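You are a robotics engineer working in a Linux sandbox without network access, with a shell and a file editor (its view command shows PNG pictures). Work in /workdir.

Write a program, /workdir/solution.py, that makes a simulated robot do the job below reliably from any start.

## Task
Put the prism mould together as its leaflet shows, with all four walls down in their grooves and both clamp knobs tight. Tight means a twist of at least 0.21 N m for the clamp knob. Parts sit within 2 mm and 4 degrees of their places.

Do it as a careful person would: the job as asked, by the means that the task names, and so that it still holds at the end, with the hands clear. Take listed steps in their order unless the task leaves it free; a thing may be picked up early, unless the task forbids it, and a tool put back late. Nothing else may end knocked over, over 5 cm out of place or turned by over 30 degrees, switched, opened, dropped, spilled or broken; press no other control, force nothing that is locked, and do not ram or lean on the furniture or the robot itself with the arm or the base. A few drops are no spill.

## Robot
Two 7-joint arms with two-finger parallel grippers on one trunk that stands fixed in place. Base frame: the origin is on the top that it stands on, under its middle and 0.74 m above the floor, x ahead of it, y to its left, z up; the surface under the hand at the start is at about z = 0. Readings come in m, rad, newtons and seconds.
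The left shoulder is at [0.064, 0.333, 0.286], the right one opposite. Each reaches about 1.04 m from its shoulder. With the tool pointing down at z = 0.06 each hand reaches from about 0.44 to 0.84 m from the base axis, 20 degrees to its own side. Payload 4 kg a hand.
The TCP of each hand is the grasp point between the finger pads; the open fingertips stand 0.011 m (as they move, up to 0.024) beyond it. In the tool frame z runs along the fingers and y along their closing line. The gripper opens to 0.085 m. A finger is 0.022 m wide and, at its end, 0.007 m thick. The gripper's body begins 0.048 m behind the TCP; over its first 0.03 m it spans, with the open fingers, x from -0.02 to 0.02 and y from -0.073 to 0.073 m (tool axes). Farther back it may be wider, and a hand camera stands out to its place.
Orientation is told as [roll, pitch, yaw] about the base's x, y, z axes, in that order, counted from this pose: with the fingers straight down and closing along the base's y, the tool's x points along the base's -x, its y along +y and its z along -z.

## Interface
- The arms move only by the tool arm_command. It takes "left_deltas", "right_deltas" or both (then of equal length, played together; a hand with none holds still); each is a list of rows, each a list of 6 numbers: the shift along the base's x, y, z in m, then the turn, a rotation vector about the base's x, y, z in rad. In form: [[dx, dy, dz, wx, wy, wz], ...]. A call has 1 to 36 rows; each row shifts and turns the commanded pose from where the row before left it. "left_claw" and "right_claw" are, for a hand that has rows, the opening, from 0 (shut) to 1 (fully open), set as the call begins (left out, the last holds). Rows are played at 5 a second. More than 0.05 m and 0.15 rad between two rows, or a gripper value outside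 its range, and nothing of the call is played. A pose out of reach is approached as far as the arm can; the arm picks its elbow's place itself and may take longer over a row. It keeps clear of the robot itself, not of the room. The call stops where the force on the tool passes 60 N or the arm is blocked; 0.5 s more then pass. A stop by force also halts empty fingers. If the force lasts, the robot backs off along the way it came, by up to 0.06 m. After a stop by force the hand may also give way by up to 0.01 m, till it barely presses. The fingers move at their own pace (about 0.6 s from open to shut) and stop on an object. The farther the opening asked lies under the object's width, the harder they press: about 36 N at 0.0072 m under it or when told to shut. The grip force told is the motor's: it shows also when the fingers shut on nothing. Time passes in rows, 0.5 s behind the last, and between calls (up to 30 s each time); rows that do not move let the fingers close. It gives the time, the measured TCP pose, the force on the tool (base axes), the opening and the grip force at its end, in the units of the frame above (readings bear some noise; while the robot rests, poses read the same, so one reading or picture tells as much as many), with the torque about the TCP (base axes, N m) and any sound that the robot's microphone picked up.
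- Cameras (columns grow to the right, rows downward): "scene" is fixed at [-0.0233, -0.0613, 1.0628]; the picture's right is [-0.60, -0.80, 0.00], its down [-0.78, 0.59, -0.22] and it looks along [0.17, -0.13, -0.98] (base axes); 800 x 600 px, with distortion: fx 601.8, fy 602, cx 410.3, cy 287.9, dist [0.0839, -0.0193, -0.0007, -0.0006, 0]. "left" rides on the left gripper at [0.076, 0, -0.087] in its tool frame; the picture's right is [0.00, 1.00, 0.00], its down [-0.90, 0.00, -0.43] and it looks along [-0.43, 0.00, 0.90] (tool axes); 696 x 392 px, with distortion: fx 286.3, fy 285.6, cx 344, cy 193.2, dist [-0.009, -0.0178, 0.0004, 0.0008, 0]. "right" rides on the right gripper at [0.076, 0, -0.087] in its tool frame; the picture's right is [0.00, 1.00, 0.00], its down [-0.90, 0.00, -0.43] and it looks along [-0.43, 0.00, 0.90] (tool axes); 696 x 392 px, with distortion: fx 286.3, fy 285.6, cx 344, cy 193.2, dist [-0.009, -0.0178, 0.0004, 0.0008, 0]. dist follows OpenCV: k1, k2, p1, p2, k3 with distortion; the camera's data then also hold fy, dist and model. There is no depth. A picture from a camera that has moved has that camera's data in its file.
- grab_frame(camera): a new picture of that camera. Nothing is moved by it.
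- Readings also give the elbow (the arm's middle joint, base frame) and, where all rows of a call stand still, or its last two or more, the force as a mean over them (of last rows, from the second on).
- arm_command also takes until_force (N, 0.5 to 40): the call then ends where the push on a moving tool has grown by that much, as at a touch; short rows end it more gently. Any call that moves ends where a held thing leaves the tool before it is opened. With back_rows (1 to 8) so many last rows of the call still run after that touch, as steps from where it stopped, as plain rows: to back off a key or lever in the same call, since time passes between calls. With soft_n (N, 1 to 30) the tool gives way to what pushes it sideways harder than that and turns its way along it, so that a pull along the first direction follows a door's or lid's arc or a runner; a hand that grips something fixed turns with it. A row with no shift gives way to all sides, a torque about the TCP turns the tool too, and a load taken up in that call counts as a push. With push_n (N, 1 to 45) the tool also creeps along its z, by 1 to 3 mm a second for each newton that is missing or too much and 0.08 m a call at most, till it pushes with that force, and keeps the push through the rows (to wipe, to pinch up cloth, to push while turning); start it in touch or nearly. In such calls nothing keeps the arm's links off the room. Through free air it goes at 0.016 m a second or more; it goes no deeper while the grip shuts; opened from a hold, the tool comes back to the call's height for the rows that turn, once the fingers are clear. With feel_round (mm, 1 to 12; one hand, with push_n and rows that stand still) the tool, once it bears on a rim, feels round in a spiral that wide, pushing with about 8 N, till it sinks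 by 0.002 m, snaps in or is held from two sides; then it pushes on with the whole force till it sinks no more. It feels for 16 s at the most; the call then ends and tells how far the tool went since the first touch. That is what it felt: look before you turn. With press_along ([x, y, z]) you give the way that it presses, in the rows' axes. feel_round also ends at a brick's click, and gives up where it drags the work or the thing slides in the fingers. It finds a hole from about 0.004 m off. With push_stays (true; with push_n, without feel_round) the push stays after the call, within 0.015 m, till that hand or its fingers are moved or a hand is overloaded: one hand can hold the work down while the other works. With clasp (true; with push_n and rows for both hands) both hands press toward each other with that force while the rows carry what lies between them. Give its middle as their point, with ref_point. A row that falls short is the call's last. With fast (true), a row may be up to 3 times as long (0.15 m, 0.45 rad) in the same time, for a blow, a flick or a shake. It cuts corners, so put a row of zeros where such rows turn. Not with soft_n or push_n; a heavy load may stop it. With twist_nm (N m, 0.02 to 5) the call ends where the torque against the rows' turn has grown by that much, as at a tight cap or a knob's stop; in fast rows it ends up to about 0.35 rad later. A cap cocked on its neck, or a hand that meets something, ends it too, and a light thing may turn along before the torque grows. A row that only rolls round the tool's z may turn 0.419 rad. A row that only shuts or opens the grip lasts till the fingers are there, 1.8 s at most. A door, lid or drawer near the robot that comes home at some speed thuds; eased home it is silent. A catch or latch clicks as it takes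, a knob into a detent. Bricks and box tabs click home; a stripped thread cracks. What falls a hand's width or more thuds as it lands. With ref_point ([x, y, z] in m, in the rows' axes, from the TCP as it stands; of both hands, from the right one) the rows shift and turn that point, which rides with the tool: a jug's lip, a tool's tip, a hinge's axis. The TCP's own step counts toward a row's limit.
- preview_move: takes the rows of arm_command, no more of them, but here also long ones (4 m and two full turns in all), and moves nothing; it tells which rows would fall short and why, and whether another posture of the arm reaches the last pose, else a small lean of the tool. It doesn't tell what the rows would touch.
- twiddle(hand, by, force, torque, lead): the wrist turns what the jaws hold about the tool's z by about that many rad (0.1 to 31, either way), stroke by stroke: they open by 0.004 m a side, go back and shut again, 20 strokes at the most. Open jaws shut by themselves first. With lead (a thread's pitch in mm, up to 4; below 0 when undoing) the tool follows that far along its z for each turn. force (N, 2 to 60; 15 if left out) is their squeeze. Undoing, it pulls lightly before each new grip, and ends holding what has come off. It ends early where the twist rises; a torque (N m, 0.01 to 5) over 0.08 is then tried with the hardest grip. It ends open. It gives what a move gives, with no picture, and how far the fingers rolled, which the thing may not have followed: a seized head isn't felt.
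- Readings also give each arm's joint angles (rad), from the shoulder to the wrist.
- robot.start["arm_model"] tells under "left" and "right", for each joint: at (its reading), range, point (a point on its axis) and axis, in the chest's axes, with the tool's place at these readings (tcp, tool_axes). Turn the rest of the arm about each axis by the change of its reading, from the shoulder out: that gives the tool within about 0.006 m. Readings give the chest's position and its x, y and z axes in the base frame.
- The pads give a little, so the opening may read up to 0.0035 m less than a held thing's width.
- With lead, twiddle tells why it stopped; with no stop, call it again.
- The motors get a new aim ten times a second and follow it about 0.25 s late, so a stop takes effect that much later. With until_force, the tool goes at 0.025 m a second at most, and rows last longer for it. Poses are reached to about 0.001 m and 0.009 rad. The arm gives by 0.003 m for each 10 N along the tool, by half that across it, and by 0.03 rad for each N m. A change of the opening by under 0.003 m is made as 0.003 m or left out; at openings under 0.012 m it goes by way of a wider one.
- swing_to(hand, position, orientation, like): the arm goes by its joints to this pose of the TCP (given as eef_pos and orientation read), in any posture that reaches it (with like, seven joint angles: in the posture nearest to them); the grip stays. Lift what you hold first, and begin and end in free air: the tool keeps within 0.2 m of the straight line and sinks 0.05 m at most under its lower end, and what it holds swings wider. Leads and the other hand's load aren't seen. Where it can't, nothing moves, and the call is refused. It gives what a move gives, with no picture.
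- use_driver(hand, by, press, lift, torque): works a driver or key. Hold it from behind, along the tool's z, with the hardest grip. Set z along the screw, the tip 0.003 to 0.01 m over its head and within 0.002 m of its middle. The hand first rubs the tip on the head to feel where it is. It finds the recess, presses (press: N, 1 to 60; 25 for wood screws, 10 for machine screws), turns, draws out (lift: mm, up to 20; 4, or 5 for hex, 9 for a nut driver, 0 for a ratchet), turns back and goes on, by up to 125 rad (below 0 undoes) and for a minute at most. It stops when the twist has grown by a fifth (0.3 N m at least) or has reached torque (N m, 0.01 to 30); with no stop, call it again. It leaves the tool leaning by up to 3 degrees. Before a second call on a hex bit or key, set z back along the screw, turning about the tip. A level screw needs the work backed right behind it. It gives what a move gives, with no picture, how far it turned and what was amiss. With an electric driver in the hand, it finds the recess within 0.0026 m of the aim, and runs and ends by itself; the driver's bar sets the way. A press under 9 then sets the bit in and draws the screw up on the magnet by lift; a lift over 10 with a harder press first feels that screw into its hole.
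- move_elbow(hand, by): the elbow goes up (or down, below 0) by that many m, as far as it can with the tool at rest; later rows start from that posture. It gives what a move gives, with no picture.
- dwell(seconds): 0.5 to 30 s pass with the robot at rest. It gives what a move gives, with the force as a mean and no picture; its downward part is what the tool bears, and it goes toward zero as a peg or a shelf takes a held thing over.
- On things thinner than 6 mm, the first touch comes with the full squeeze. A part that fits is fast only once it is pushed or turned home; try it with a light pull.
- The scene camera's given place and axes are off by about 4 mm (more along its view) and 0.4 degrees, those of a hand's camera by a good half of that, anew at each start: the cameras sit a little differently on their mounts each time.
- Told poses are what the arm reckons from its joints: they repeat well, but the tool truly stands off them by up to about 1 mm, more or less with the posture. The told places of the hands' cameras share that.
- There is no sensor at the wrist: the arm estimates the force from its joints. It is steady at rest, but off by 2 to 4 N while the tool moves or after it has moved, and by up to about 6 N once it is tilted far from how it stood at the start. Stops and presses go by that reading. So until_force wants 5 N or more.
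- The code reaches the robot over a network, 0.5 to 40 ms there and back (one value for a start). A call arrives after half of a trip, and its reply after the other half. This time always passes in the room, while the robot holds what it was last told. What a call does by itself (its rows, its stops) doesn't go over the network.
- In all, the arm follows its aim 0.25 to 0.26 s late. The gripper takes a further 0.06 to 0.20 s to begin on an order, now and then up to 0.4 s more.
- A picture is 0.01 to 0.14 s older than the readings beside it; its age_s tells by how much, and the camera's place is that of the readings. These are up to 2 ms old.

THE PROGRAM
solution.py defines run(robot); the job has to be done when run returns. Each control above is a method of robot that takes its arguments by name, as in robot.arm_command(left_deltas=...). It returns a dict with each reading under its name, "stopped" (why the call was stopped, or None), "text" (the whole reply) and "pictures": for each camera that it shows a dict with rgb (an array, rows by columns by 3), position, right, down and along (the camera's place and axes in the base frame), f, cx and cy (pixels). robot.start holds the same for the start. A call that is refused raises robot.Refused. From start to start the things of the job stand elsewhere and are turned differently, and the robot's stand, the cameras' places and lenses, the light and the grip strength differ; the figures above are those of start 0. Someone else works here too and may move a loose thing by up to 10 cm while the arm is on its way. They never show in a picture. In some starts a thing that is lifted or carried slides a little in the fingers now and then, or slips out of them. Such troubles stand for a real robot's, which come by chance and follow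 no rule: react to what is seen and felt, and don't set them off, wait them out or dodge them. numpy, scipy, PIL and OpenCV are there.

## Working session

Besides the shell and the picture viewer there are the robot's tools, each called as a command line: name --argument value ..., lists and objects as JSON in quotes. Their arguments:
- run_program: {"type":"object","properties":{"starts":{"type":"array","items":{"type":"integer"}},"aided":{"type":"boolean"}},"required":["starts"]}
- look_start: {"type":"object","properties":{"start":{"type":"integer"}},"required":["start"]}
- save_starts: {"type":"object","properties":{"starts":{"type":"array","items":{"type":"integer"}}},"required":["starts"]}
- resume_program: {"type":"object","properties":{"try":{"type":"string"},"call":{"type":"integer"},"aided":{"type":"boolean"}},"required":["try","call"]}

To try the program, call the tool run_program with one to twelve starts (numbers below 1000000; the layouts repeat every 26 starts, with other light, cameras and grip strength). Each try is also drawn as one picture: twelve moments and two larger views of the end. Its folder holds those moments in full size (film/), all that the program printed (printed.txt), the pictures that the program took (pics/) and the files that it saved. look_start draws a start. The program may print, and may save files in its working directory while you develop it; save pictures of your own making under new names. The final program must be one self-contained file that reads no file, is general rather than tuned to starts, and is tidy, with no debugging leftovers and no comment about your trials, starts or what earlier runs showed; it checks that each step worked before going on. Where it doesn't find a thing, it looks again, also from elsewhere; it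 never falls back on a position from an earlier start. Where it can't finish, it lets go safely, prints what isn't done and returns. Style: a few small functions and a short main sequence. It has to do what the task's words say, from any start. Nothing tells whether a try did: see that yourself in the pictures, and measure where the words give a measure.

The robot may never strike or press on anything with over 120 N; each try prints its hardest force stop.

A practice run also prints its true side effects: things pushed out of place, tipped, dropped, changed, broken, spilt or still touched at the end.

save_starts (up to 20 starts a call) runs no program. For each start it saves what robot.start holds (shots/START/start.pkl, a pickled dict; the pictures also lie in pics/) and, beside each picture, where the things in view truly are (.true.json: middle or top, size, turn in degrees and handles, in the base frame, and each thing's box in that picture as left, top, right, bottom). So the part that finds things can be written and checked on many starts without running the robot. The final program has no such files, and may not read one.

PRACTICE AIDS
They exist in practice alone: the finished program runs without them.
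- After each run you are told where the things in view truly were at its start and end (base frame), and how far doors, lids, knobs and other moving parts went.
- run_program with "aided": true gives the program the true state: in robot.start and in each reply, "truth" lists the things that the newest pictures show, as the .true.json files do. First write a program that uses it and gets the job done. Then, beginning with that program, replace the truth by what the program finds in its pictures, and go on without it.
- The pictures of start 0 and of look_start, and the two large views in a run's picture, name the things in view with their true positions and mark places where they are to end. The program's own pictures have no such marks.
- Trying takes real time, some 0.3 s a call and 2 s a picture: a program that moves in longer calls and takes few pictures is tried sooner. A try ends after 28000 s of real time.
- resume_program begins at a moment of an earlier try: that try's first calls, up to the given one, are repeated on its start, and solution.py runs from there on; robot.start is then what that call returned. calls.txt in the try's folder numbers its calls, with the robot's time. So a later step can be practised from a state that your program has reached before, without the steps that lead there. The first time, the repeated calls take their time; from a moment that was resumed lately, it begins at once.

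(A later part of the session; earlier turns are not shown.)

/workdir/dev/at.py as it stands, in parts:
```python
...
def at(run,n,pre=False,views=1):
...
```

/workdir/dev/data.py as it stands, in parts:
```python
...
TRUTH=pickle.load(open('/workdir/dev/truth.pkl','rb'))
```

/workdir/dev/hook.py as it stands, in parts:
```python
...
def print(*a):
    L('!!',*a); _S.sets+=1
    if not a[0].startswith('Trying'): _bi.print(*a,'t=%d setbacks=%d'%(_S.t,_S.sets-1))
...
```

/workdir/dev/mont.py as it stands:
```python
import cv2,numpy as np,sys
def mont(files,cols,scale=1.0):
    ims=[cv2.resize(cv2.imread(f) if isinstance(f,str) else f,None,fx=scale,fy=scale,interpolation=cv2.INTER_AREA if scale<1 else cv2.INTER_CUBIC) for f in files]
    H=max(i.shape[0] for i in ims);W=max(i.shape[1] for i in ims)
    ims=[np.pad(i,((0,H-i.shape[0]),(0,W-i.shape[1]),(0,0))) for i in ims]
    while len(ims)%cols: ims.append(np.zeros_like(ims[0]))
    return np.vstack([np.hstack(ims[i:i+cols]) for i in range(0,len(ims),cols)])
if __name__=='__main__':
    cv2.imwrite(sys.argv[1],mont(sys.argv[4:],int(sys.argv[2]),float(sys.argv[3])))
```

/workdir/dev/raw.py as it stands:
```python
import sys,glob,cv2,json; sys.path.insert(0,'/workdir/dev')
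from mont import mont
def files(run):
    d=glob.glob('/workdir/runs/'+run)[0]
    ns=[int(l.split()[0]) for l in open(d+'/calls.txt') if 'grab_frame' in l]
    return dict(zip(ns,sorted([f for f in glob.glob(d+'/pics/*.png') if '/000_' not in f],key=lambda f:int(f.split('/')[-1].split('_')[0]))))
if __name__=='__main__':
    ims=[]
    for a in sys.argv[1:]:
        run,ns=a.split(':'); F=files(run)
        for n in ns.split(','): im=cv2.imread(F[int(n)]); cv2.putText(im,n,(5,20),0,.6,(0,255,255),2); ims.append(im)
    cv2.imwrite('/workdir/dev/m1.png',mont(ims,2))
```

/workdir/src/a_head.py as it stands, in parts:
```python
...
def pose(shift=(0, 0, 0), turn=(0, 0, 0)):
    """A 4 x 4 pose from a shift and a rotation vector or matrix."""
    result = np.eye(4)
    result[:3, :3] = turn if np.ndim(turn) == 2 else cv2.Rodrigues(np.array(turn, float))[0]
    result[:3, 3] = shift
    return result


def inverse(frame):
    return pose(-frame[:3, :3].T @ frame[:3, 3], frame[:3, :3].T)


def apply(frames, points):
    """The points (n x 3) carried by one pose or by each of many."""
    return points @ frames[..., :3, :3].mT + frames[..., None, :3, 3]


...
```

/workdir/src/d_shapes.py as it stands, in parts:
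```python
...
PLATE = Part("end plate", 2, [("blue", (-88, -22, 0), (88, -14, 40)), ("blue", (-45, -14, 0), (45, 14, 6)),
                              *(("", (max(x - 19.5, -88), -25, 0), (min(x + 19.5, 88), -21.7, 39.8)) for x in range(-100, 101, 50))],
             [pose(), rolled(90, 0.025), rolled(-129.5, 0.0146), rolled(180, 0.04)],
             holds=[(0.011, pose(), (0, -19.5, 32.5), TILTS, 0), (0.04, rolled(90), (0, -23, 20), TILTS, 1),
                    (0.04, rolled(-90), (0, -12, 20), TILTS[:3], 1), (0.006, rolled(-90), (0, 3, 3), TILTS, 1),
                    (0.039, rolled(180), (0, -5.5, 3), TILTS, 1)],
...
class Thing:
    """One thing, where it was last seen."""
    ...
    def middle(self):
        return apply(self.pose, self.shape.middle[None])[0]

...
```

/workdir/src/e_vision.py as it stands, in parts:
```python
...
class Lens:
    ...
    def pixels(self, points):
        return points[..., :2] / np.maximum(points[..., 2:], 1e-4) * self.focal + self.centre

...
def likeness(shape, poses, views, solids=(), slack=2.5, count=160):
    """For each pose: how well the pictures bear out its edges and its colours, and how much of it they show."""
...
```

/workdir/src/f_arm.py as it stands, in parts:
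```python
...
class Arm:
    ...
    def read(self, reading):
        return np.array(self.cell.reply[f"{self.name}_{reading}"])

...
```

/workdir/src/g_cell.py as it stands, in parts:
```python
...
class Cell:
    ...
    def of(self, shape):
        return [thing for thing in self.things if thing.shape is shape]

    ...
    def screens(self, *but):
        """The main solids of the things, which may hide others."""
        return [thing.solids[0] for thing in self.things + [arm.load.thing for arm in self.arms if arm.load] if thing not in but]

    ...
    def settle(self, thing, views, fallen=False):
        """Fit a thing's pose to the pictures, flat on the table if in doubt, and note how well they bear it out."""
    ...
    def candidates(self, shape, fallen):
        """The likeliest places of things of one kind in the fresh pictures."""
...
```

View /workdir/dev/m1.png

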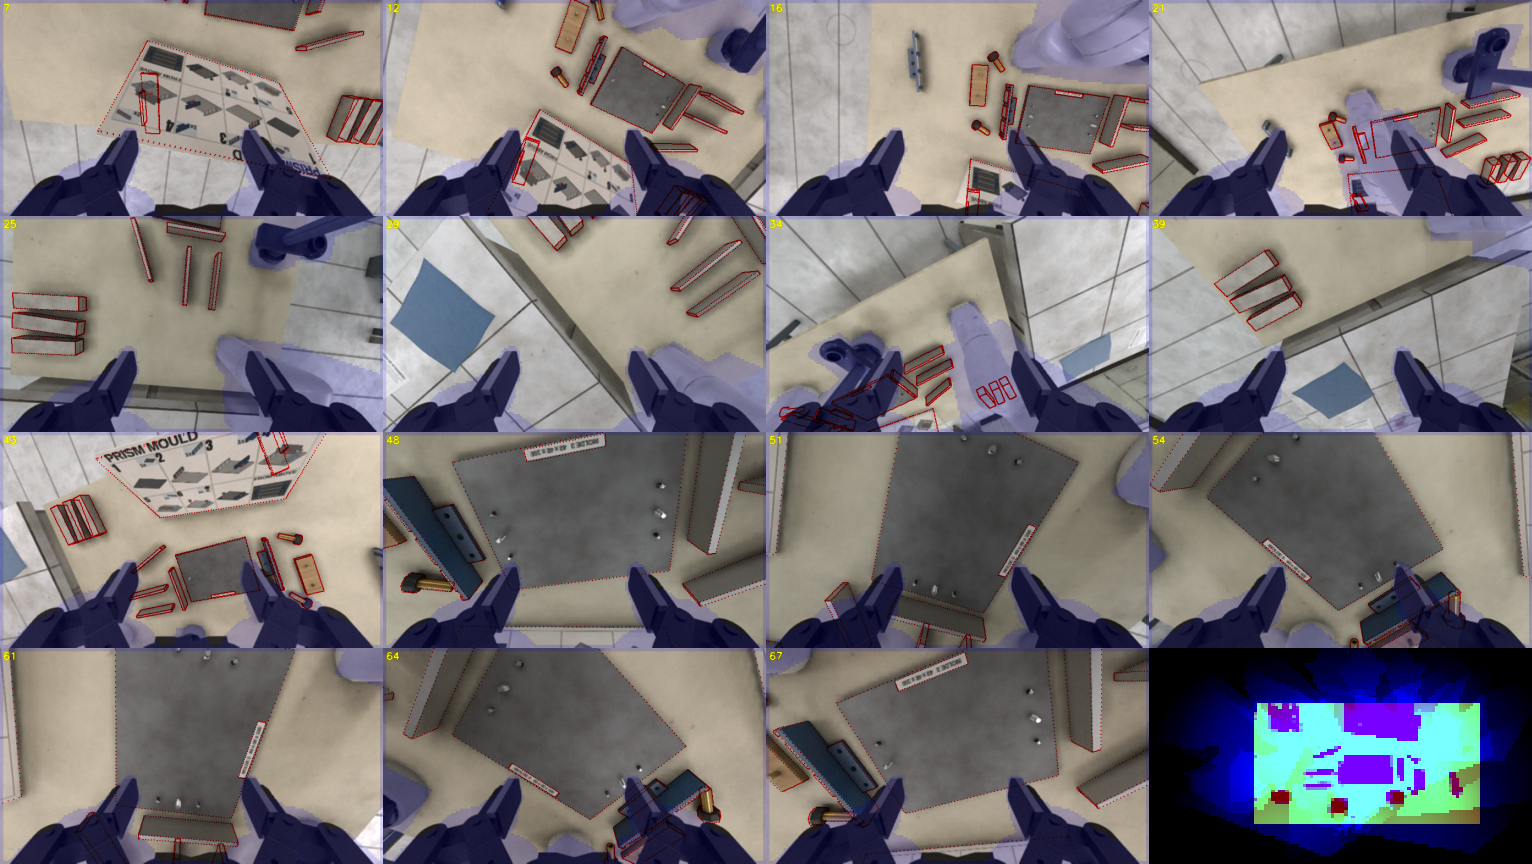

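```bash
cd /workdir/dev && cat > t40.py <<'EOF'
from at import *
c=at('026_start156',67,views=16); ph=c.of(PLATE)[1]; c.things.remove(ph)
T=[T for k,T in TRUTH[0] if k=='plate'][1]; th=c.settle(Thing(PLATE,T),c.views); print(th.middle,th.score)
for t in th,ph:
  print(np.ravel(likeness(PLATE,t.pose[None],c.views,c.screens())))
  for v in c.views:
    e=np.ravel(likeness(PLATE,t.pose[None],[v],c.screens()))
    if e[2]>.003:
        sp=PLATE.spots[(PLATE.spots[:,3:6]@t.pose[2,:3])>.4,:3]; col=v.lens.read(v.colour,v.lens.pixels(apply(inverse(v.pose)@t.pose,sp)))-np.median(v.lens.table_colours,0)
        print(v.n,e,np.percentile(col,[10,50,90],axis=0).T.ravel())
print([(t.middle.round(2),round(t.score,2)) for t in c.candidates(PLATE,False)])
EOF
OMP_NUM_THREADS=1 python3 t40.py; grep -h "found" ../runs/02[256]*/log.txt | awk '$1<80{k=$4; for(i=4;i<=NF;i++) if($i ~ /^0\.[0-9][0-9]$/){print k,$i; break}}' | sort | awk '{a[$1]=a[$1]" "$2; n[$1]++} END{for(k in a) print k,n[k],substr(a[k],1,100)}'
```

```text
[ 0.14 -0.67  0.02] 0.640167945051328
[0.64 0.93 1.41]
12 [0.34 0.5  0.15] [-0.93 -0.6  -0.12 -0.33 -0.3  -0.01]
16 [0.62 0.96 0.88] [-0.39 -0.3  -0.24 -0.33 -0.31 -0.29]
21 [0.47 0.5  0.3 ] [-1.13 -0.44 -0.15 -0.24 -0.11 -0.08]
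43 [0.19 0.5  0.07] [-0.82 -0.43 -0.24 -0.15 -0.02  0.01]
[0.34 0.5  0.08]
16 [0.34 0.5  0.08] [-1.28 -1.27 -0.39 -0.12 -0.11 -0.08]
[(array([ 0.25, -0.35,  0.02]), np.float64(0.69)), (array([ 0.54, -0.42,  0.02]), np.float64(0.24)), (array([ 0.25, -0.33,  0.02]), np.float64(0.17)), (array([ 0.2 , -0.35,  0.02]), np.float64(0.13)), (array([ 0.14, -0.67,  0.02]), np.float64(0.4)), (array([ 0.1 , -0.67,  0.02]), np.float64(0.15))]
mortar 87  0.47 0.49 0.50 0.52 0.59 0.62 0.65 0.66 0.67 0.68 0.68 0.68 0.68 0.69 0.69 0.69 0.70 0.70 0.70 0.71
end 66  0.52 0.56 0.61 0.62 0.63 0.64 0.64 0.65 0.65 0.65 0.65 0.66 0.66 0.67 0.67 0.67 0.67 0.67 0.68 0.68
base 35  0.46 0.54 0.64 0.64 0.68 0.69 0.71 0.72 0.72 0.74 0.74 0.75 0.76 0.76 0.76 0.77 0.77 0.77 0.77 0.77
leaflet 60  0.47 0.49 0.51 0.53 0.53 0.54 0.54 0.55 0.55 0.55 0.55 0.55 0.55 0.56 0.56 0.57 0.57 0.57 0.57 0.58
wall 132  0.65 0.67 0.68 0.68 0.69 0.69 0.69 0.69 0.70 0.70 0.71 0.71 0.71 0.71 0.72 0.72 0.72 0.72 0.73 0.73
peg 33  0.71 0.73 0.73 0.75 0.77 0.78 0.79 0.79 0.79 0.79 0.80 0.80 0.80 0.80 0.81 0.81 0.81 0.81 0.81 0.82
clamp 65  0.46 0.52 0.63 0.64 0.66 0.67 0.68 0.69 0.69 0.71 0.72 0.72 0.72 0.74 0.74 0.75 0.75 0.75 0.76 0.76
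```

```bash
cd /workdir; wc -l src/*.py; cat src/a_head.py src/d_shapes.py src/e_vision.py
```

```text
   57 src/a_head.py
   71 src/b_kin.py
  125 src/c_space.py
  182 src/d_shapes.py
  254 src/e_vision.py
  187 src/f_arm.py
  256 src/g_cell.py
  111 src/h_plan.py
  305 src/i_work.py
 1548 total
"""Assemble the prism mould: both end plates, the four walls, then the two clamp knobs."""
import contextlib
import copy
import functools
import itertools

import cv2
import numpy as np
from scipy.sparse.csgraph import dijkstra
from scipy.spatial.distance import cdist
from scipy.spatial.transform import Rotation

HANDS = ("left", "right")
X, Y, Z = np.eye(3)
DOWN = np.diag([-1.0, 1.0, -1.0])
OPEN, JAW_PLAY = 0.085, 0.02
PADS, EYE = np.array([0, 0, 0.013]), np.array([0.076, 0, -0.087])
RANDOM = np.random.default_rng(0)


# ---------------------------------------------------------------- rigid motions

def pose(shift=(0, 0, 0), turn=(0, 0, 0)):
    """A 4 x 4 pose from a shift and a rotation vector or matrix."""
    result = np.eye(4)
    result[:3, :3] = turn if np.ndim(turn) == 2 else cv2.Rodrigues(np.array(turn, float))[0]
    result[:3, 3] = shift
    return result


def inverse(frame):
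    return pose(-frame[:3, :3].T @ frame[:3, 3], frame[:3, :3].T)


def apply(frames, points):
    """The points (n x 3) carried by one pose or by each of many."""
    return points @ frames[..., :3, :3].mT + frames[..., None, :3, 3]


def difference(start, end):
    """The shift and the rotation vector, in base axes, that lead from one pose to another."""
    turn = Rotation.from_matrix(end[..., :3, :3] @ np.swapaxes(start[..., :3, :3], -1, -2))
    return np.concatenate([end[..., :3, 3] - start[..., :3, 3], turn.as_rotvec()], -1)


def moved(frame, shift, turn=(0, 0, 0)):
    """The pose shifted, and turned about its own origin, in base axes."""
    return pose(frame[:3, 3] + shift, pose(turn=turn)[:3, :3] @ frame[:3, :3])


def norm(vectors):
    return np.sqrt(np.einsum("...i,...i", vectors, vectors))


def unit(vectors):
    return vectors / (norm(vectors)[..., None] + 1e-12)



# ---------------------------------------------------------------- the things on the table

# Ranges of log brightness and of log yellowness, both counted from those of the table.
MATERIALS = {"table": (-0.35, 0.3, -0.035, 0.045), "steel": (-0.6, 0.6, -0.18, -0.07), "iron": (-0.9, -0.1, -0.19, -0.08),
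             "blue": (-2, 0.5, -1, -0.19), "paper": (-0.25, 0.7, -0.14, -0.01), "mortar": (-0.25, 0.4, -0.1, -0.035),
             "print": (-1.2, 0.6, -0.17, -0.02), "wood": (-0.8, 0.2, 0.13, 0.4), "brass": (-2, 0.6, 0.14, 2), "black": (-3, -0.6, -0.2, 0.1)}


class Shape:
    """The model of a kind of thing: solids, points on its edges, coloured spots on its faces.

    Pieces are (material, low corner, high corner) in mm; round pieces are cylinders along z.
    `rests` are the poses in which the thing can lie on a level top: upright, on its side, overturned, then propped up.
    """

    def __init__(self, name, count, pieces, rests=(pose(),), rounded=False):
        self.name, self.count, self.rests, self.rounded = name, count, np.array(rests), rounded
        self.solids, edges, spots = [], [], []
        for material, *sizes in pieces:
            low, high, *profile = (np.divide(size, 1000) for size in sizes)
            if rounded:
                inner = [0.64, 0.64, 1]
                self.solids += [box(pose(turn=k * np.pi / 6 * Z), low * inner, high * inner) for k in range(3)]
            else:
                self.solids.append(box(pose(), low, high))
            if material is not None:
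                edge, spot = (cylinder_marks if rounded else box_marks)(low, high, *profile)
                edges += edge
                spots += [(*place, *normal, list(MATERIALS).index(material)) for place, normal in spot if material]
        self.edges, self.spots = RANDOM.permutation(np.array(edges)), np.array(spots)
        self.body = np.array(pieces[0][1:3]) / 1000
        self.middle = (self.edges[:, 0].min(0) + self.edges[:, 0].max(0)) / 2
        self.core = (np.linspace(0.05, 1.95, 19)[:, None] * self.middle if rounded
                     else self.body.mean(0) + np.linspace(-0.9, 0.9, 19)[:, None] * self.body[1] * X)

    def outline(self, eyes, count=None):
        """Edge points, their directions, and which of them show from each eye (in the thing's frame)."""
        points, ways, left, right = np.moveaxis(self.edges[:count and count * (1 + 4 * self.rounded)], 1, 0)
        left, right = (eyes.reshape(-1, 3) @ normals.T - (points * normals).sum(1) for normals in (left, right))
        shown = (left * right <= 0).reshape(np.broadcast_shapes(eyes.shape, points.shape)[:-1])
        shown[shown] = ~screened(*(part[shown] for part in np.broadcast_arrays(eyes, points)), self.solids)
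        return points, ways, shown


def spaced(length, pitch):
    count = int(np.clip(length / pitch, 1, 50))
    return (np.arange(count) + 0.5) / count


def box_marks(low, high):
    """Edge points (place, direction, no normals) and face spots (place, normal) of a box."""
    size, edges, spots = high - low, [], []
    for a, b, c in (X, Y, Z), (Y, Z, X), (Z, X, Y):
        edges += [(low + size * (t * a + i * b + j * c), a, 0 * a, 0 * a)
                  for t in spaced(np.sqrt(size @ a), 0.011) for i in (0, 1) for j in (0, 1) if size @ a > 0.002]
        spots += [(low + size * (i * a + s * b + t * c), (2 * i - 1) * a)
                  for i in (0, 1) for s in spaced(size @ b, size.max() / 7) for t in spaced(size @ c, size.max() / 7)
                  if min(size @ b, size @ c) > 0.005]
    return edges, spots


def cylinder_marks(low, high, lobes=0.0, chamfer=1e-4):
    """The same for a cylinder along z with eight lobes; an edge shows where just one of its two facets does."""
    angles = np.linspace(0, 2 * np.pi, 48 if lobes else 24, endpoint=False)
    out = np.c_[np.cos(angles), np.sin(angles), 0 * angles]
    rim = out * (high[0] - lobes * np.cos(8 * angles))[:, None]
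    rings = np.array([ring + height * Z for ring, height in zip(
        (0 * rim, rim - chamfer * out, rim, rim, rim - chamfer * out, 0 * rim),
        (low[2], low[2], low[2] + chamfer, high[2] - chamfer, high[2], high[2]))])
    around, along = np.roll(rings, -1, 1) - rings, np.diff(rings, axis=0)
    normals = unit(np.cross(around[1:] + around[:-1], along))
    edges, spots = [], []
    for k in range(len(angles)):
        edges += [(rings[i, k] + around[i, k] / 2, unit(around[i, k]), normals[i - 1, k], normals[i, k]) for i in range(1, 5)]
        edges += [(rings[2, k] + t * along[2, k], Z, normals[2, k - 1], normals[2, k]) for t in spaced(along[2, k, 2], 0.0025)]
        spots += [(rings[i, k] + t * along[i, k] + lobes * normals[i, k], normals[i, k])
                  for i, t in ((2, 0.2), (2, 0.5), (2, 0.8), (4, 0.5)) if k % (len(angles) // 12) == 0]
    return edges, spots


class Grasps:
    """Ways to hold a part: the tool's pose in the part's frame before and after the pads square it, the width, a cost and a use.

    The use tells whether the part, held so, can be fitted, only be moved, or has to be passed to the other hand.
    """

    def __init__(self, entries, leeway=0.0):
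        self.tools, self.squared, self.widths, self.costs, self.uses = (np.array(column) for column in zip(*entries))
        self.hands = np.array([np.vstack([hand_balls(width), hand_balls(width + JAW_PLAY)]) for width in self.widths])
        self.hands[..., 3] -= leeway


class Part(Shape):
    """A shape that is handled, with the turns that leave it the same and the depth over which it goes home.

    A hold is (width, attitude, place between the pads in mm, tilts about the closing line, cost). The first is the one to
    fit the part with, up to a tilt of `slant`; the hand may come to it with one of the `leans` across the part.
    """

    def __init__(self, *shape, holds, turns, slant, depth, push, proud, leans=(0,), rounded=False):
        super().__init__(*shape, rounded)
        self.turns = pose(self.middle) @ np.array(turns) @ pose(-self.middle)
        self.depth, self.push, self.proud = depth, push, proud
        self.outer = np.vstack([self.edges[:50, 0], *([] if rounded else itertools.product(*self.body.T))])
        entries = []
        for number, (width, attitude, place, tilts, cost) in enumerate(holds):
            offsets, hand = [0] if rounded else [3, -20, 20, -40, 40][number > 0:], hand_balls(width + JAW_PLAY)
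            for tilt, offset, lean, flip in itertools.product(tilts, offsets, [0] if number else leans, (0, np.pi)):
                tool = attitude @ pose(turn=flip * Z) @ pose(-offset / 1000 * X)
                tool = tool @ pose(turn=np.radians(tilt if rounded and not flip else -tilt) * Y) @ pose(PADS, DOWN)
                tool, squared = pose(np.divide(place, 1000)) @ [rolled(lean), pose()] @ tool
                if gaps(apply(tool, hand[:, :3]), hand[:, 3], self.solids) > 0.001 and not (lean and flip):
                    fitting = number == 0 and abs(tilt) <= slant and abs(offset) <= 20
                    end_on = rounded and abs(tool[2, :3] @ unit(EYE - PADS)) > 0.9
                    extra = (offset / 12) ** 2 + 4 * fitting * abs(tilt - tilts[0]) / slant + 3 * end_on + 2.5 * abs(lean) ** 0.5
                    entries.append((tool, squared, width, cost + extra, "fit" if fitting else "pass" if number and not rounded else "move"))
        self.grasps = Grasps(entries)

    def nearest(self, frame, like):
        """Of the poses that show the part the same as this one, the nearest to another."""
        return frame @ self.turns[norm(difference(frame @ self.turns, like)).argmin()]


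def rolled(degrees, height=0.0):
    return pose(height * Z, np.radians(degrees) * X)


TILTS = (12, 0, -12, -25, 25, -38, 38, -50, 50)
BASE = Shape("base", 1, [("iron", (-130, -100, 0), (130, 100, 10)), ("paper", (-45, -98, 5), (45, -86, 10.3)),
                         *((None, (x - r, y - r, 10), (x + r, y + r, top))
                           for x in (-105, 105) for y, r, top in ((0, 4, 27), (-33, 3, 20), (33, 3, 20)))])
PLATE = Part("end plate", 2, [("blue", (-88, -22, 0), (88, -14, 40)), ("blue", (-45, -14, 0), (45, 14, 6)),
                              *(("", (max(x - 19.5, -88), -25, 0), (min(x + 19.5, 88), -21.7, 39.8)) for x in range(-100, 101, 50))],
             [pose(), rolled(90, 0.025), rolled(-129.5, 0.0146), rolled(180, 0.04)],
             holds=[(0.011, pose(), (0, -19.5, 32.5), TILTS, 0), (0.04, rolled(90), (0, -23, 20), TILTS, 1),
                    (0.04, rolled(-90), (0, -12, 20), TILTS[:3], 1), (0.006, rolled(-90), (0, 3, 3), TILTS, 1),
                    (0.039, rolled(180), (0, -5.5, 3), TILTS, 1)],
             turns=[pose()], slant=38, depth=0.017, push=14, proud=0.0035)
WALL = Part("wall", 4, [("steel", (-82.5, -4.85, 0), (82.5, 4.85, 40))], [pose(), rolled(90, 0.005)],
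            holds=[(0.01, pose(), (0, 0, 27), TILTS, 0), (0.04, rolled(90), (0, -6.3, 20), [0], 1)],
            turns=[pose(turn=np.pi * axis) for axis in (0 * Z, Z, X, Y)], slant=38, depth=0.04, push=12, proud=0.005,
            leans=(0, -15, 15, -24, 24, -32, 32))
KNOB = Part("clamp knob", 2, [("black", (-15.1, -15.1, 46), (15.1, 15.1, 62), 0.9, 1.5), ("brass", (-8, -8, 0), (8, 8, 47))],
            [pose(), rolled(81, 0.008), rolled(180, 0.062), rolled(66, 0.008), rolled(100, 0.025)],
            holds=[(0.031, pose(), (0, 0, 55), (0, 2, 4, 6), 0),
                   *((0.031, pose(turn=lean * Z), (2, 0, 55), (32, 44, 56, 68, 80, 95, 110, 125, 140), 8 * abs(lean))
                     for lean in (0, -0.25, 0.25)),
                   (0.016, pose(), (4, 0, 24), (60, 72, 84, 96), 1),
                   (0.062, pose(turn=np.pi / 2 * Z) @ rolled(90), (5, 0, 31), [0], 3)],
            turns=[pose(turn=k * np.pi / 4 * Z) for k in range(8)], slant=6, depth=0.011, push=6, proud=0.0095, rounded=True)
BLOCK = Shape("peg block", 1, [("wood", (-65, -25, 0), (65, 25, 12)), *((None, (x - 4, -4, 12), (x + 4, 4, 26)) for x in (-35, 35))])
PRISM = Shape("mortar prism", 3, [("mortar", (-80, -20, 0), (80, 20, 40))])
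LEAFLET = Shape("leaflet", 1, [("print", (-210, 0, -3), (210, 297, 0)), (None, (-150, 60, -130), (150, 200, -3))], [rolled(62, 0.003)])
SHAPES = LEAFLET, BASE, PLATE, WALL, KNOB, BLOCK, PRISM


class Thing:
    """One thing, where it was last seen."""

    def __init__(self, shape, place):
        self.shape, self.pose = shape, place
        self.score, self.attempts, self.fitted, self.turned = 0.0, 0, False, 0.0

    @property
    def middle(self):
        return apply(self.pose, self.shape.middle[None])[0]

    @property
    def tumbled(self):
        """Whether it is not known to lie flat on the table."""
        return not np.isclose(self.shape.rests[:2, None, 2], (self.pose @ self.shape.turns)[:, 2], atol=0.002).all(-1).any()

    def distance(self, place):
        """The farthest that a point of this part is from where it would be at that place."""
        points = self.shape.core if self.shape.rounded else self.shape.outer
        return norm(apply(place @ self.shape.turns, points) - apply(self.pose, points)).max(1).min()

    @property
    def solids(self):
        return [np.c_[solid[:, :4] @ inverse(self.pose), solid[:, 4:]] for solid in self.shape.solids]


# ---------------------------------------------------------------- pictures

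BLEND = np.array([[1 / 3, 0.5], [1 / 3, 0.5], [1 / 3, -1]], np.float32)


def camera_pose(picture):
    axes = np.c_[picture["right"], picture["down"], picture["along"]]
    return pose(picture["position"], Rotation.from_matrix(axes).as_matrix())


class Lens:
    """A hand camera: its optics, how it truly sits on its mount and how it renders the table's colour."""

    def __init__(self, picture):
        self.focal, self.centre = np.array([picture["f"], picture["fy"]]), np.array([picture["cx"], picture["cy"]])
        self.size = np.array(picture["rgb"].shape[1::-1])
        matrix = np.c_[np.diag([*self.focal, 1])[:, :2], [*self.centre, 1]]
        self.maps = cv2.initUndistortRectifyMap(matrix, np.array(picture["dist"]), None, matrix, self.size.tolist(), cv2.CV_32FC1)
        self.grid = self.rays(np.stack(np.meshgrid(*(np.arange(1.5, n, 4) for n in self.size)), -1))
        self.mount_error, self.table_colours = np.zeros(6), []

    def rays(self, pixels):
        return unit(np.concatenate([(pixels - self.centre) / self.focal, np.ones_like(pixels[..., :1])], -1))

    def pixels(self, points):
        return points[..., :2] / np.maximum(points[..., 2:], 1e-4) * self.focal + self.centre

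    def read(self, image, pixels):
        """The image's values at these pixels; those outside it get the value of its rim."""
        pixels = np.clip(pixels + 0.5, 0, self.size - 1).astype(int)
        return image[pixels[..., 1], pixels[..., 0]]

    def unhidden(self, balls, hidden=False):
        """The part of the picture that these balls (in the camera's frame) leave free."""
        balls = balls[balls[:, 2] > balls[:, 3]]
        hidden = hidden | (self.grid @ balls[:, :3].T > np.sqrt(norm(balls[:, :3]) ** 2 - (balls[:, 3] + 0.002) ** 2)).any(-1)
        free = cv2.resize(np.uint8(~hidden), self.size.tolist(), interpolation=cv2.INTER_NEAREST) > 0
        return np.pad(free[5:-5, 5:-5], 5)


class View:
    """One picture, straightened, with its edges by direction and its materials."""

    def __init__(self, picture, lens, balls, solids):
        self.lens, self.told = lens, camera_pose(picture)
        rgb = cv2.remap(picture["rgb"], *lens.maps, cv2.INTER_CUBIC).astype(np.float32)
        self.light = cv2.GaussianBlur((rgb / 128) ** 2.2, (0, 0), 0.6)
        self.colour = np.log(cv2.GaussianBlur(rgb, (0, 0), 1.0) + 8) @ BLEND
        ground = self.on_level(lens.grid, 0.02)
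        self.free = lens.unhidden(balls, screened(self.told[:3, 3], ground, solids))
        ahead = self.colour[1::4, 1::4][self.free[1::4, 1::4] & (np.abs(ground - [0.35, -0.05, 0]) < [0.3, 0.45, 0.1]).all(-1)]
        if self.told[2, 3] > 0.3 and len(ahead) > 1000 or not lens.table_colours:
            ahead = ahead if len(ahead) > 1000 else self.colour[self.free]
            lens.table_colours.append(np.median(ahead[ahead[:, 1] > np.median(ahead[:, 1])], 0))
        self.edge_gaps = edge_distances(self.colour, self.free)

    @property
    def pose(self):
        return self.told @ pose(*np.split(self.lens.mount_error, 2))

    def lines(self):
        """The rays to both ends of each straight edge, either way round."""
        bright, yellow = cv2.split(np.uint8(np.clip(128 + [130, 300] * (self.colour - np.median(self.colour, (0, 1))), 0, 255)))
        blue = cv2.morphologyEx(255 * self.mask("blue"), cv2.MORPH_CLOSE, np.ones((9, 9)))
        found = [cv2.createLineSegmentDetector(scale=scale, quant=1.5).detect(layer)[0]
                 for layer, scale in ((bright, 0.8), (yellow, 0.8), (yellow, 0.35), (blue, 0.3))]
        ends = np.concatenate([np.zeros((0, 1, 4))] + [lines for lines in found if lines is not None]).reshape(-1, 2, 2)
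        ends = ends[(norm(ends[:, 1] - ends[:, 0]) > 18) & self.lens.read(self.free, ends.mean(1))]
        return self.lens.rays(np.vstack([ends, ends[:, ::-1]]))

    def patches(self, material, beside):
        """The rays to the middles of those patches of one material that lie nearest to another."""
        depth = cv2.GaussianBlur(cv2.distanceTransform(self.mask(material), cv2.DIST_L2, 5), (0, 0), 1.5)
        peaks = np.argwhere((depth > 1.5) & (depth == cv2.dilate(depth, np.ones((11, 11)))))
        order = (cv2.distanceTransform(1 - self.mask(beside), cv2.DIST_L2, 3)[tuple(peaks.T)] + 5) / depth[tuple(peaks.T)]
        return self.lens.rays(peaks[order.argsort()[:14], ::-1])

    def on_level(self, rays, height):
        """Where these rays of the camera meet a level plane."""
        camera = self.pose
        rays = rays @ camera[:3, :3].T
        return camera[:3, 3] + rays * ((camera[2, 3] - height) / np.maximum(-rays[..., 2], 0.05))[..., None]

    def is_material(self, colour, index):
        ranges, glare = np.array(list(MATERIALS.values()))[index], colour[..., 0] > 5.48
        colour = colour - np.median(self.lens.table_colours, 0)
        return ((colour > ranges[..., ::2]) & (colour < ranges[..., 1::2])).all(-1) | (glare & (ranges[..., 1] > 0.55))

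    def mask(self, material):
        return np.uint8(self.is_material(self.colour, list(MATERIALS).index(material)) & self.free)


def edge_distances(colour, free):
    """For each pixel and each of eight directions, the distance to the nearest edge that runs that way."""
    slopes = np.array([cv2.Sobel(colour, cv2.CV_32F, *order) for order in ((1, 0), (0, 1))]) * np.float32([125, 175])
    shading = np.array([cv2.GaussianBlur(slope, (0, 0), 4) for slope in slopes])
    crisp = np.clip(1 - (slopes * shading).sum(0) / ((slopes ** 2).sum(0) + 1e-6), 0, 1)
    slopes *= crisp * np.exp(np.minimum(colour[..., :1] - 5, 0) * 0.6)
    edges = (cv2.Canny(*np.int16(slopes[..., [0, 1, 1]]), 9, 18, L2gradient=True) > 0) & free
    doubled = ((slopes[1] - 1j * slopes[0]) ** 2).sum(-1)
    doubled = np.arctan2(*(cv2.blur(part, (3, 3)) for part in (doubled.imag, doubled.real)))
    layers = [cv2.distanceTransform(np.uint8(~(edges & (np.cos(doubled - k * np.pi / 4) > 0.72))), cv2.DIST_L2, 3) for k in range(8)]
    return np.uint8(np.minimum(np.dstack(layers) * 4, 255))


def likeness(shape, poses, views, solids=(), slack=2.5, count=160):
    """For each pose: how well the pictures bear out its edges and its colours, and how much of it they show."""
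    hits = shown = matched = tried = 0
    places, normals, materials = shape.spots[:, :3], shape.spots[:, 3:6], shape.spots[:, 6].astype(int)
    groups = materials[:, None] == np.unique(materials)
    for view in views:
        lens, local = view.lens, inverse(view.pose) @ poses
        eyes = -local[:, None, :3, 3] @ local[:, :3, :3]

        def in_sight(points):
            pixels = lens.pixels(apply(local, points))
            return pixels, lens.read(view.free, pixels) & ~screened(view.pose[:3, 3], apply(poses, points), solids)

        weight = np.clip(2.2 - 2.5 * norm(eyes - shape.middle), 0.01, 1)
        points, ways, facing = shape.outline(eyes, count)
        pixels, free = in_sight(points)
        run = lens.pixels(apply(local, points + 1e-4 * ways)) - pixels
        layer = np.round(np.arctan2(run[..., 1:], run[..., :1]) * 8 / np.pi).astype(int) % 8
        gap = np.take_along_axis(lens.read(view.edge_gaps, pixels), layer, -1)[..., 0] / 4
        share = weight * (facing & free) / (facing.sum(1, keepdims=True) + 1)
        hits, shown = hits + (share * np.exp(-(gap / slack) ** 2)).sum(1), shown + share.sum(1)
        pixels, free = in_sight(places)
        free &= (poses[:, 2, :3] @ normals.T > (-0.1 if shape.rounded else 0.4)) & ((unit(eyes - places) * normals).sum(-1) > 0.25)
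        share = weight * (free & ~screened(eyes, places, shape.solids))
        matched, tried = matched + (share * view.is_material(lens.read(view.colour, pixels), materials)) @ groups, tried + share @ groups
    return hits / (shown + 0.15), ((matched + 0.5) / (tried + 1)).min(1), shown


def guesses(shape, view, rests):
    """Poses that the picture suggests: a long edge on a straight line, or a knob's head or sleeve on a patch."""
    result = [np.zeros((0, 4, 4))]
    for rest in rests:
        if shape.rounded:
            for middle, materials in zip(apply(rest, np.outer([0.054, 0.024], Z)), itertools.permutations(("black", "brass"))):
                places = np.repeat(view.on_level(view.patches(*materials), middle[2]), 18, 0)
                result.append(level_poses(places, np.arange(len(places)) * np.pi / 9) @ pose(-middle) @ rest)
            continue
        corners = np.array(list(itertools.product(*shape.body.T)))
        for pair in itertools.permutations(corners, 2):
            first, last = apply(rest, np.array(pair))
            if np.count_nonzero(pair[0] - pair[1]) == 1 and norm(last - first) > 0.1:
                ends = view.on_level(view.lines, np.array([first[2], last[2]]))
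                run, edge = (ends[:, 1] - ends[:, 0]) @ [1, 1j, 0], (last - first) @ [1, 1j, 0]
                fits = (np.abs(run / edge) > 0.35) & (np.abs(run / edge) < 1.3)
                result.append(level_poses(ends[fits, 0], np.angle(run[fits] / edge)) @ pose(-first) @ rest)
    return np.concatenate(result)


def level_poses(places, angles):
    result = np.tile(np.eye(4), (len(places), 1, 1))
    result[:, 0, 0] = result[:, 1, 1] = np.cos(angles)
    result[:, 1, 0], result[:, 0, 1], result[:, :3, 3] = np.sin(angles), -np.sin(angles), places
    return result


def nudged(shape, frame, changes):
    """The pose shifted and turned about the thing's middle by each of these small changes."""
    changes = np.atleast_2d(changes)
    result = np.tile(frame @ pose(shape.middle), (len(changes), 1, 1))
    result[:, :3, :3] = Rotation.from_rotvec(changes[:, 3:]).as_matrix() @ frame[:3, :3]
    result[:, :3, 3] += changes[:, :3]
    return result @ pose(-shape.middle)


def merit(shape, poses, views, solids=(), slack=2.5, count=160):
    edges, colours, _ = likeness(shape, poses, views, solids, slack, count)
    return edges * np.minimum(colours + 0.15, 1)


def best_of(shape, poses, views, solids, lead=0.0, slack=None):
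    """The likeliest of some nearby poses: by their edges, or with some slack also by their colours.

    The first pose has a lead, and no other gains by showing less of the thing.
    """
    poses = np.array(poses)
    edges, colours, shown = likeness(shape, poses, views, solids, slack or 1.5, slack and 160)
    merits = edges * np.minimum(colours + (0.15 if slack else 1), 1) * np.minimum((shown + 0.15) / (shown[0] + 0.15), 1)
    merits[0] += lead
    return poses[merits.argmax()]


def climb(shape, frame, views, spread, solids):
    """A nearby pose of higher merit, by random trials in a narrowing range."""
    tries = 40 if len(views) > 2 else 200
    for scale in np.geomspace(1, 0.15, 5):
        changes = RANDOM.normal(0, 0.25 * scale * spread, (tries, 6))
        loose = np.r_[0 * Z, 0.4 * frame[:3, 2]] if shape.rounded else np.r_[spread[0] * frame[:2, 0], 0, 0 * Z]
        changes[::2] += RANDOM.normal(0, scale, (tries // 2, 1)) * loose
        frame = best_of(shape, [frame, *nudged(shape, frame, changes)], views, solids, slack=2 + 2 * scale)
    return frame


def edge_matches(shape, frame, view, solids, reach):
    """Edge points of the model, each with the nearest edge in the picture: its pixel, normal and weight."""
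    lens, local = view.lens, inverse(view.pose) @ frame
    points, ways, shown = shape.outline(inverse(local)[:3, 3])
    points, ways = points[shown], ways[shown]
    pixels = lens.pixels(apply(local, points))
    along = unit(lens.pixels(apply(local, points + 1e-4 * ways)) - pixels)
    across, apart = along @ [[0, 1], [-1, 0]], pixels[:, None] - pixels
    beside = np.abs((apart * across).sum(-1))
    crowded = ((beside > 0.7) & (beside < 3) & (norm(apart) < 6) & (np.abs(along @ along.T) > 0.9)).any(0)
    offsets = np.arange(-reach - 1, reach + 1.1, 0.5)
    comb = pixels[:, None] + offsets[:, None] * across[:, None]
    light = sum(cv2.remap(view.light, np.float32(comb + k * along[:, None]), None, cv2.INTER_CUBIC) for k in range(-2, 3))
    light = light / (light.mean(1, keepdims=True) + 0.5) @ BLEND * [1, 1.5]
    slope = norm(light[:, 2:] - light[:, :-2])
    before, peak, after = slope[:, :-2], slope[:, 1:-1], slope[:, 2:]
    appeal = ((peak > before) & (peak >= after) & (peak > 0.035)) * np.sqrt(peak) * np.exp(-(offsets[2:-2] / reach) ** 2)
    best = np.arange(len(points)), appeal.argmax(1)
    offset = (offsets[2:-2] + 0.25 * (before - after) / (before - 2 * peak + after - 1e-9))[best]
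    good = (appeal[best] > 0) & lens.read(view.free, pixels) & ~screened(view.pose[:3, 3], apply(frame, points), solids)
    weights = np.minimum(peak[best] / 0.15, 1) * np.where(crowded, 0.2, 1)
    return points[good], (pixels + offset[:, None] * across)[good], across[good], weights[good]


def fit(shape, frame, views, spread, solids=(), reaches=(5, 3, 2, 2), lenses=()):
    """The pose that lays the model's edges on those of the pictures; also finds the mounts of these lenses."""
    spread = np.r_[spread, [0.002, 0.002, 0.002, 0.004, 0.004, 0.004] * len(lenses)] + 1e-7
    state = np.concatenate([np.zeros(6)] + [lens.mount_error for lens in lenses])

    def adopt(values):
        for lens, error in zip(lenses, values[6:].reshape(-1, 6)):
            lens.mount_error = error
        return nudged(shape, frame, values[:6])[0]

    def misses(values):
        place = adopt(values)
        return np.concatenate([((view.lens.pixels(apply(inverse(view.pose) @ place, points)) - pixels) * across).sum(1)
                               for view, (points, pixels, across, _) in zip(views, matches)])

    for reach in reaches:
        matches = [edge_matches(shape, adopt(state), view, solids, reach) for view in views]
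        miss, trust, step = misses(state), np.concatenate([match[3] for match in matches]), 0 * state
        rates = np.array([misses(state + 1e-5 * axis) - miss for axis in np.eye(len(state))]) / 1e-5
        for _ in range(8):
            weighted = rates * trust / (1 + ((miss + step @ rates) / (0.2 * reach)) ** 2)
            step = -np.linalg.solve(weighted @ rates.T + np.diag(spread ** -2), weighted @ miss + state / spread ** 2)
        state = state + step
    return adopt(state)


def refine(shape, frame, views, spread, solids=()):
    """The pose fitted to the pictures; it leaves its neighbourhood only for a clearly better one."""
    found = [fit(shape, start, views, spread / 4, solids, (4, 2, 2)) for start in (frame, climb(shape, frame, views, spread, solids))]
    return best_of(shape, found, views, solids, lead=0.02 + 2 * norm(found[1][:3, 3] - found[0][:3, 3]))
```

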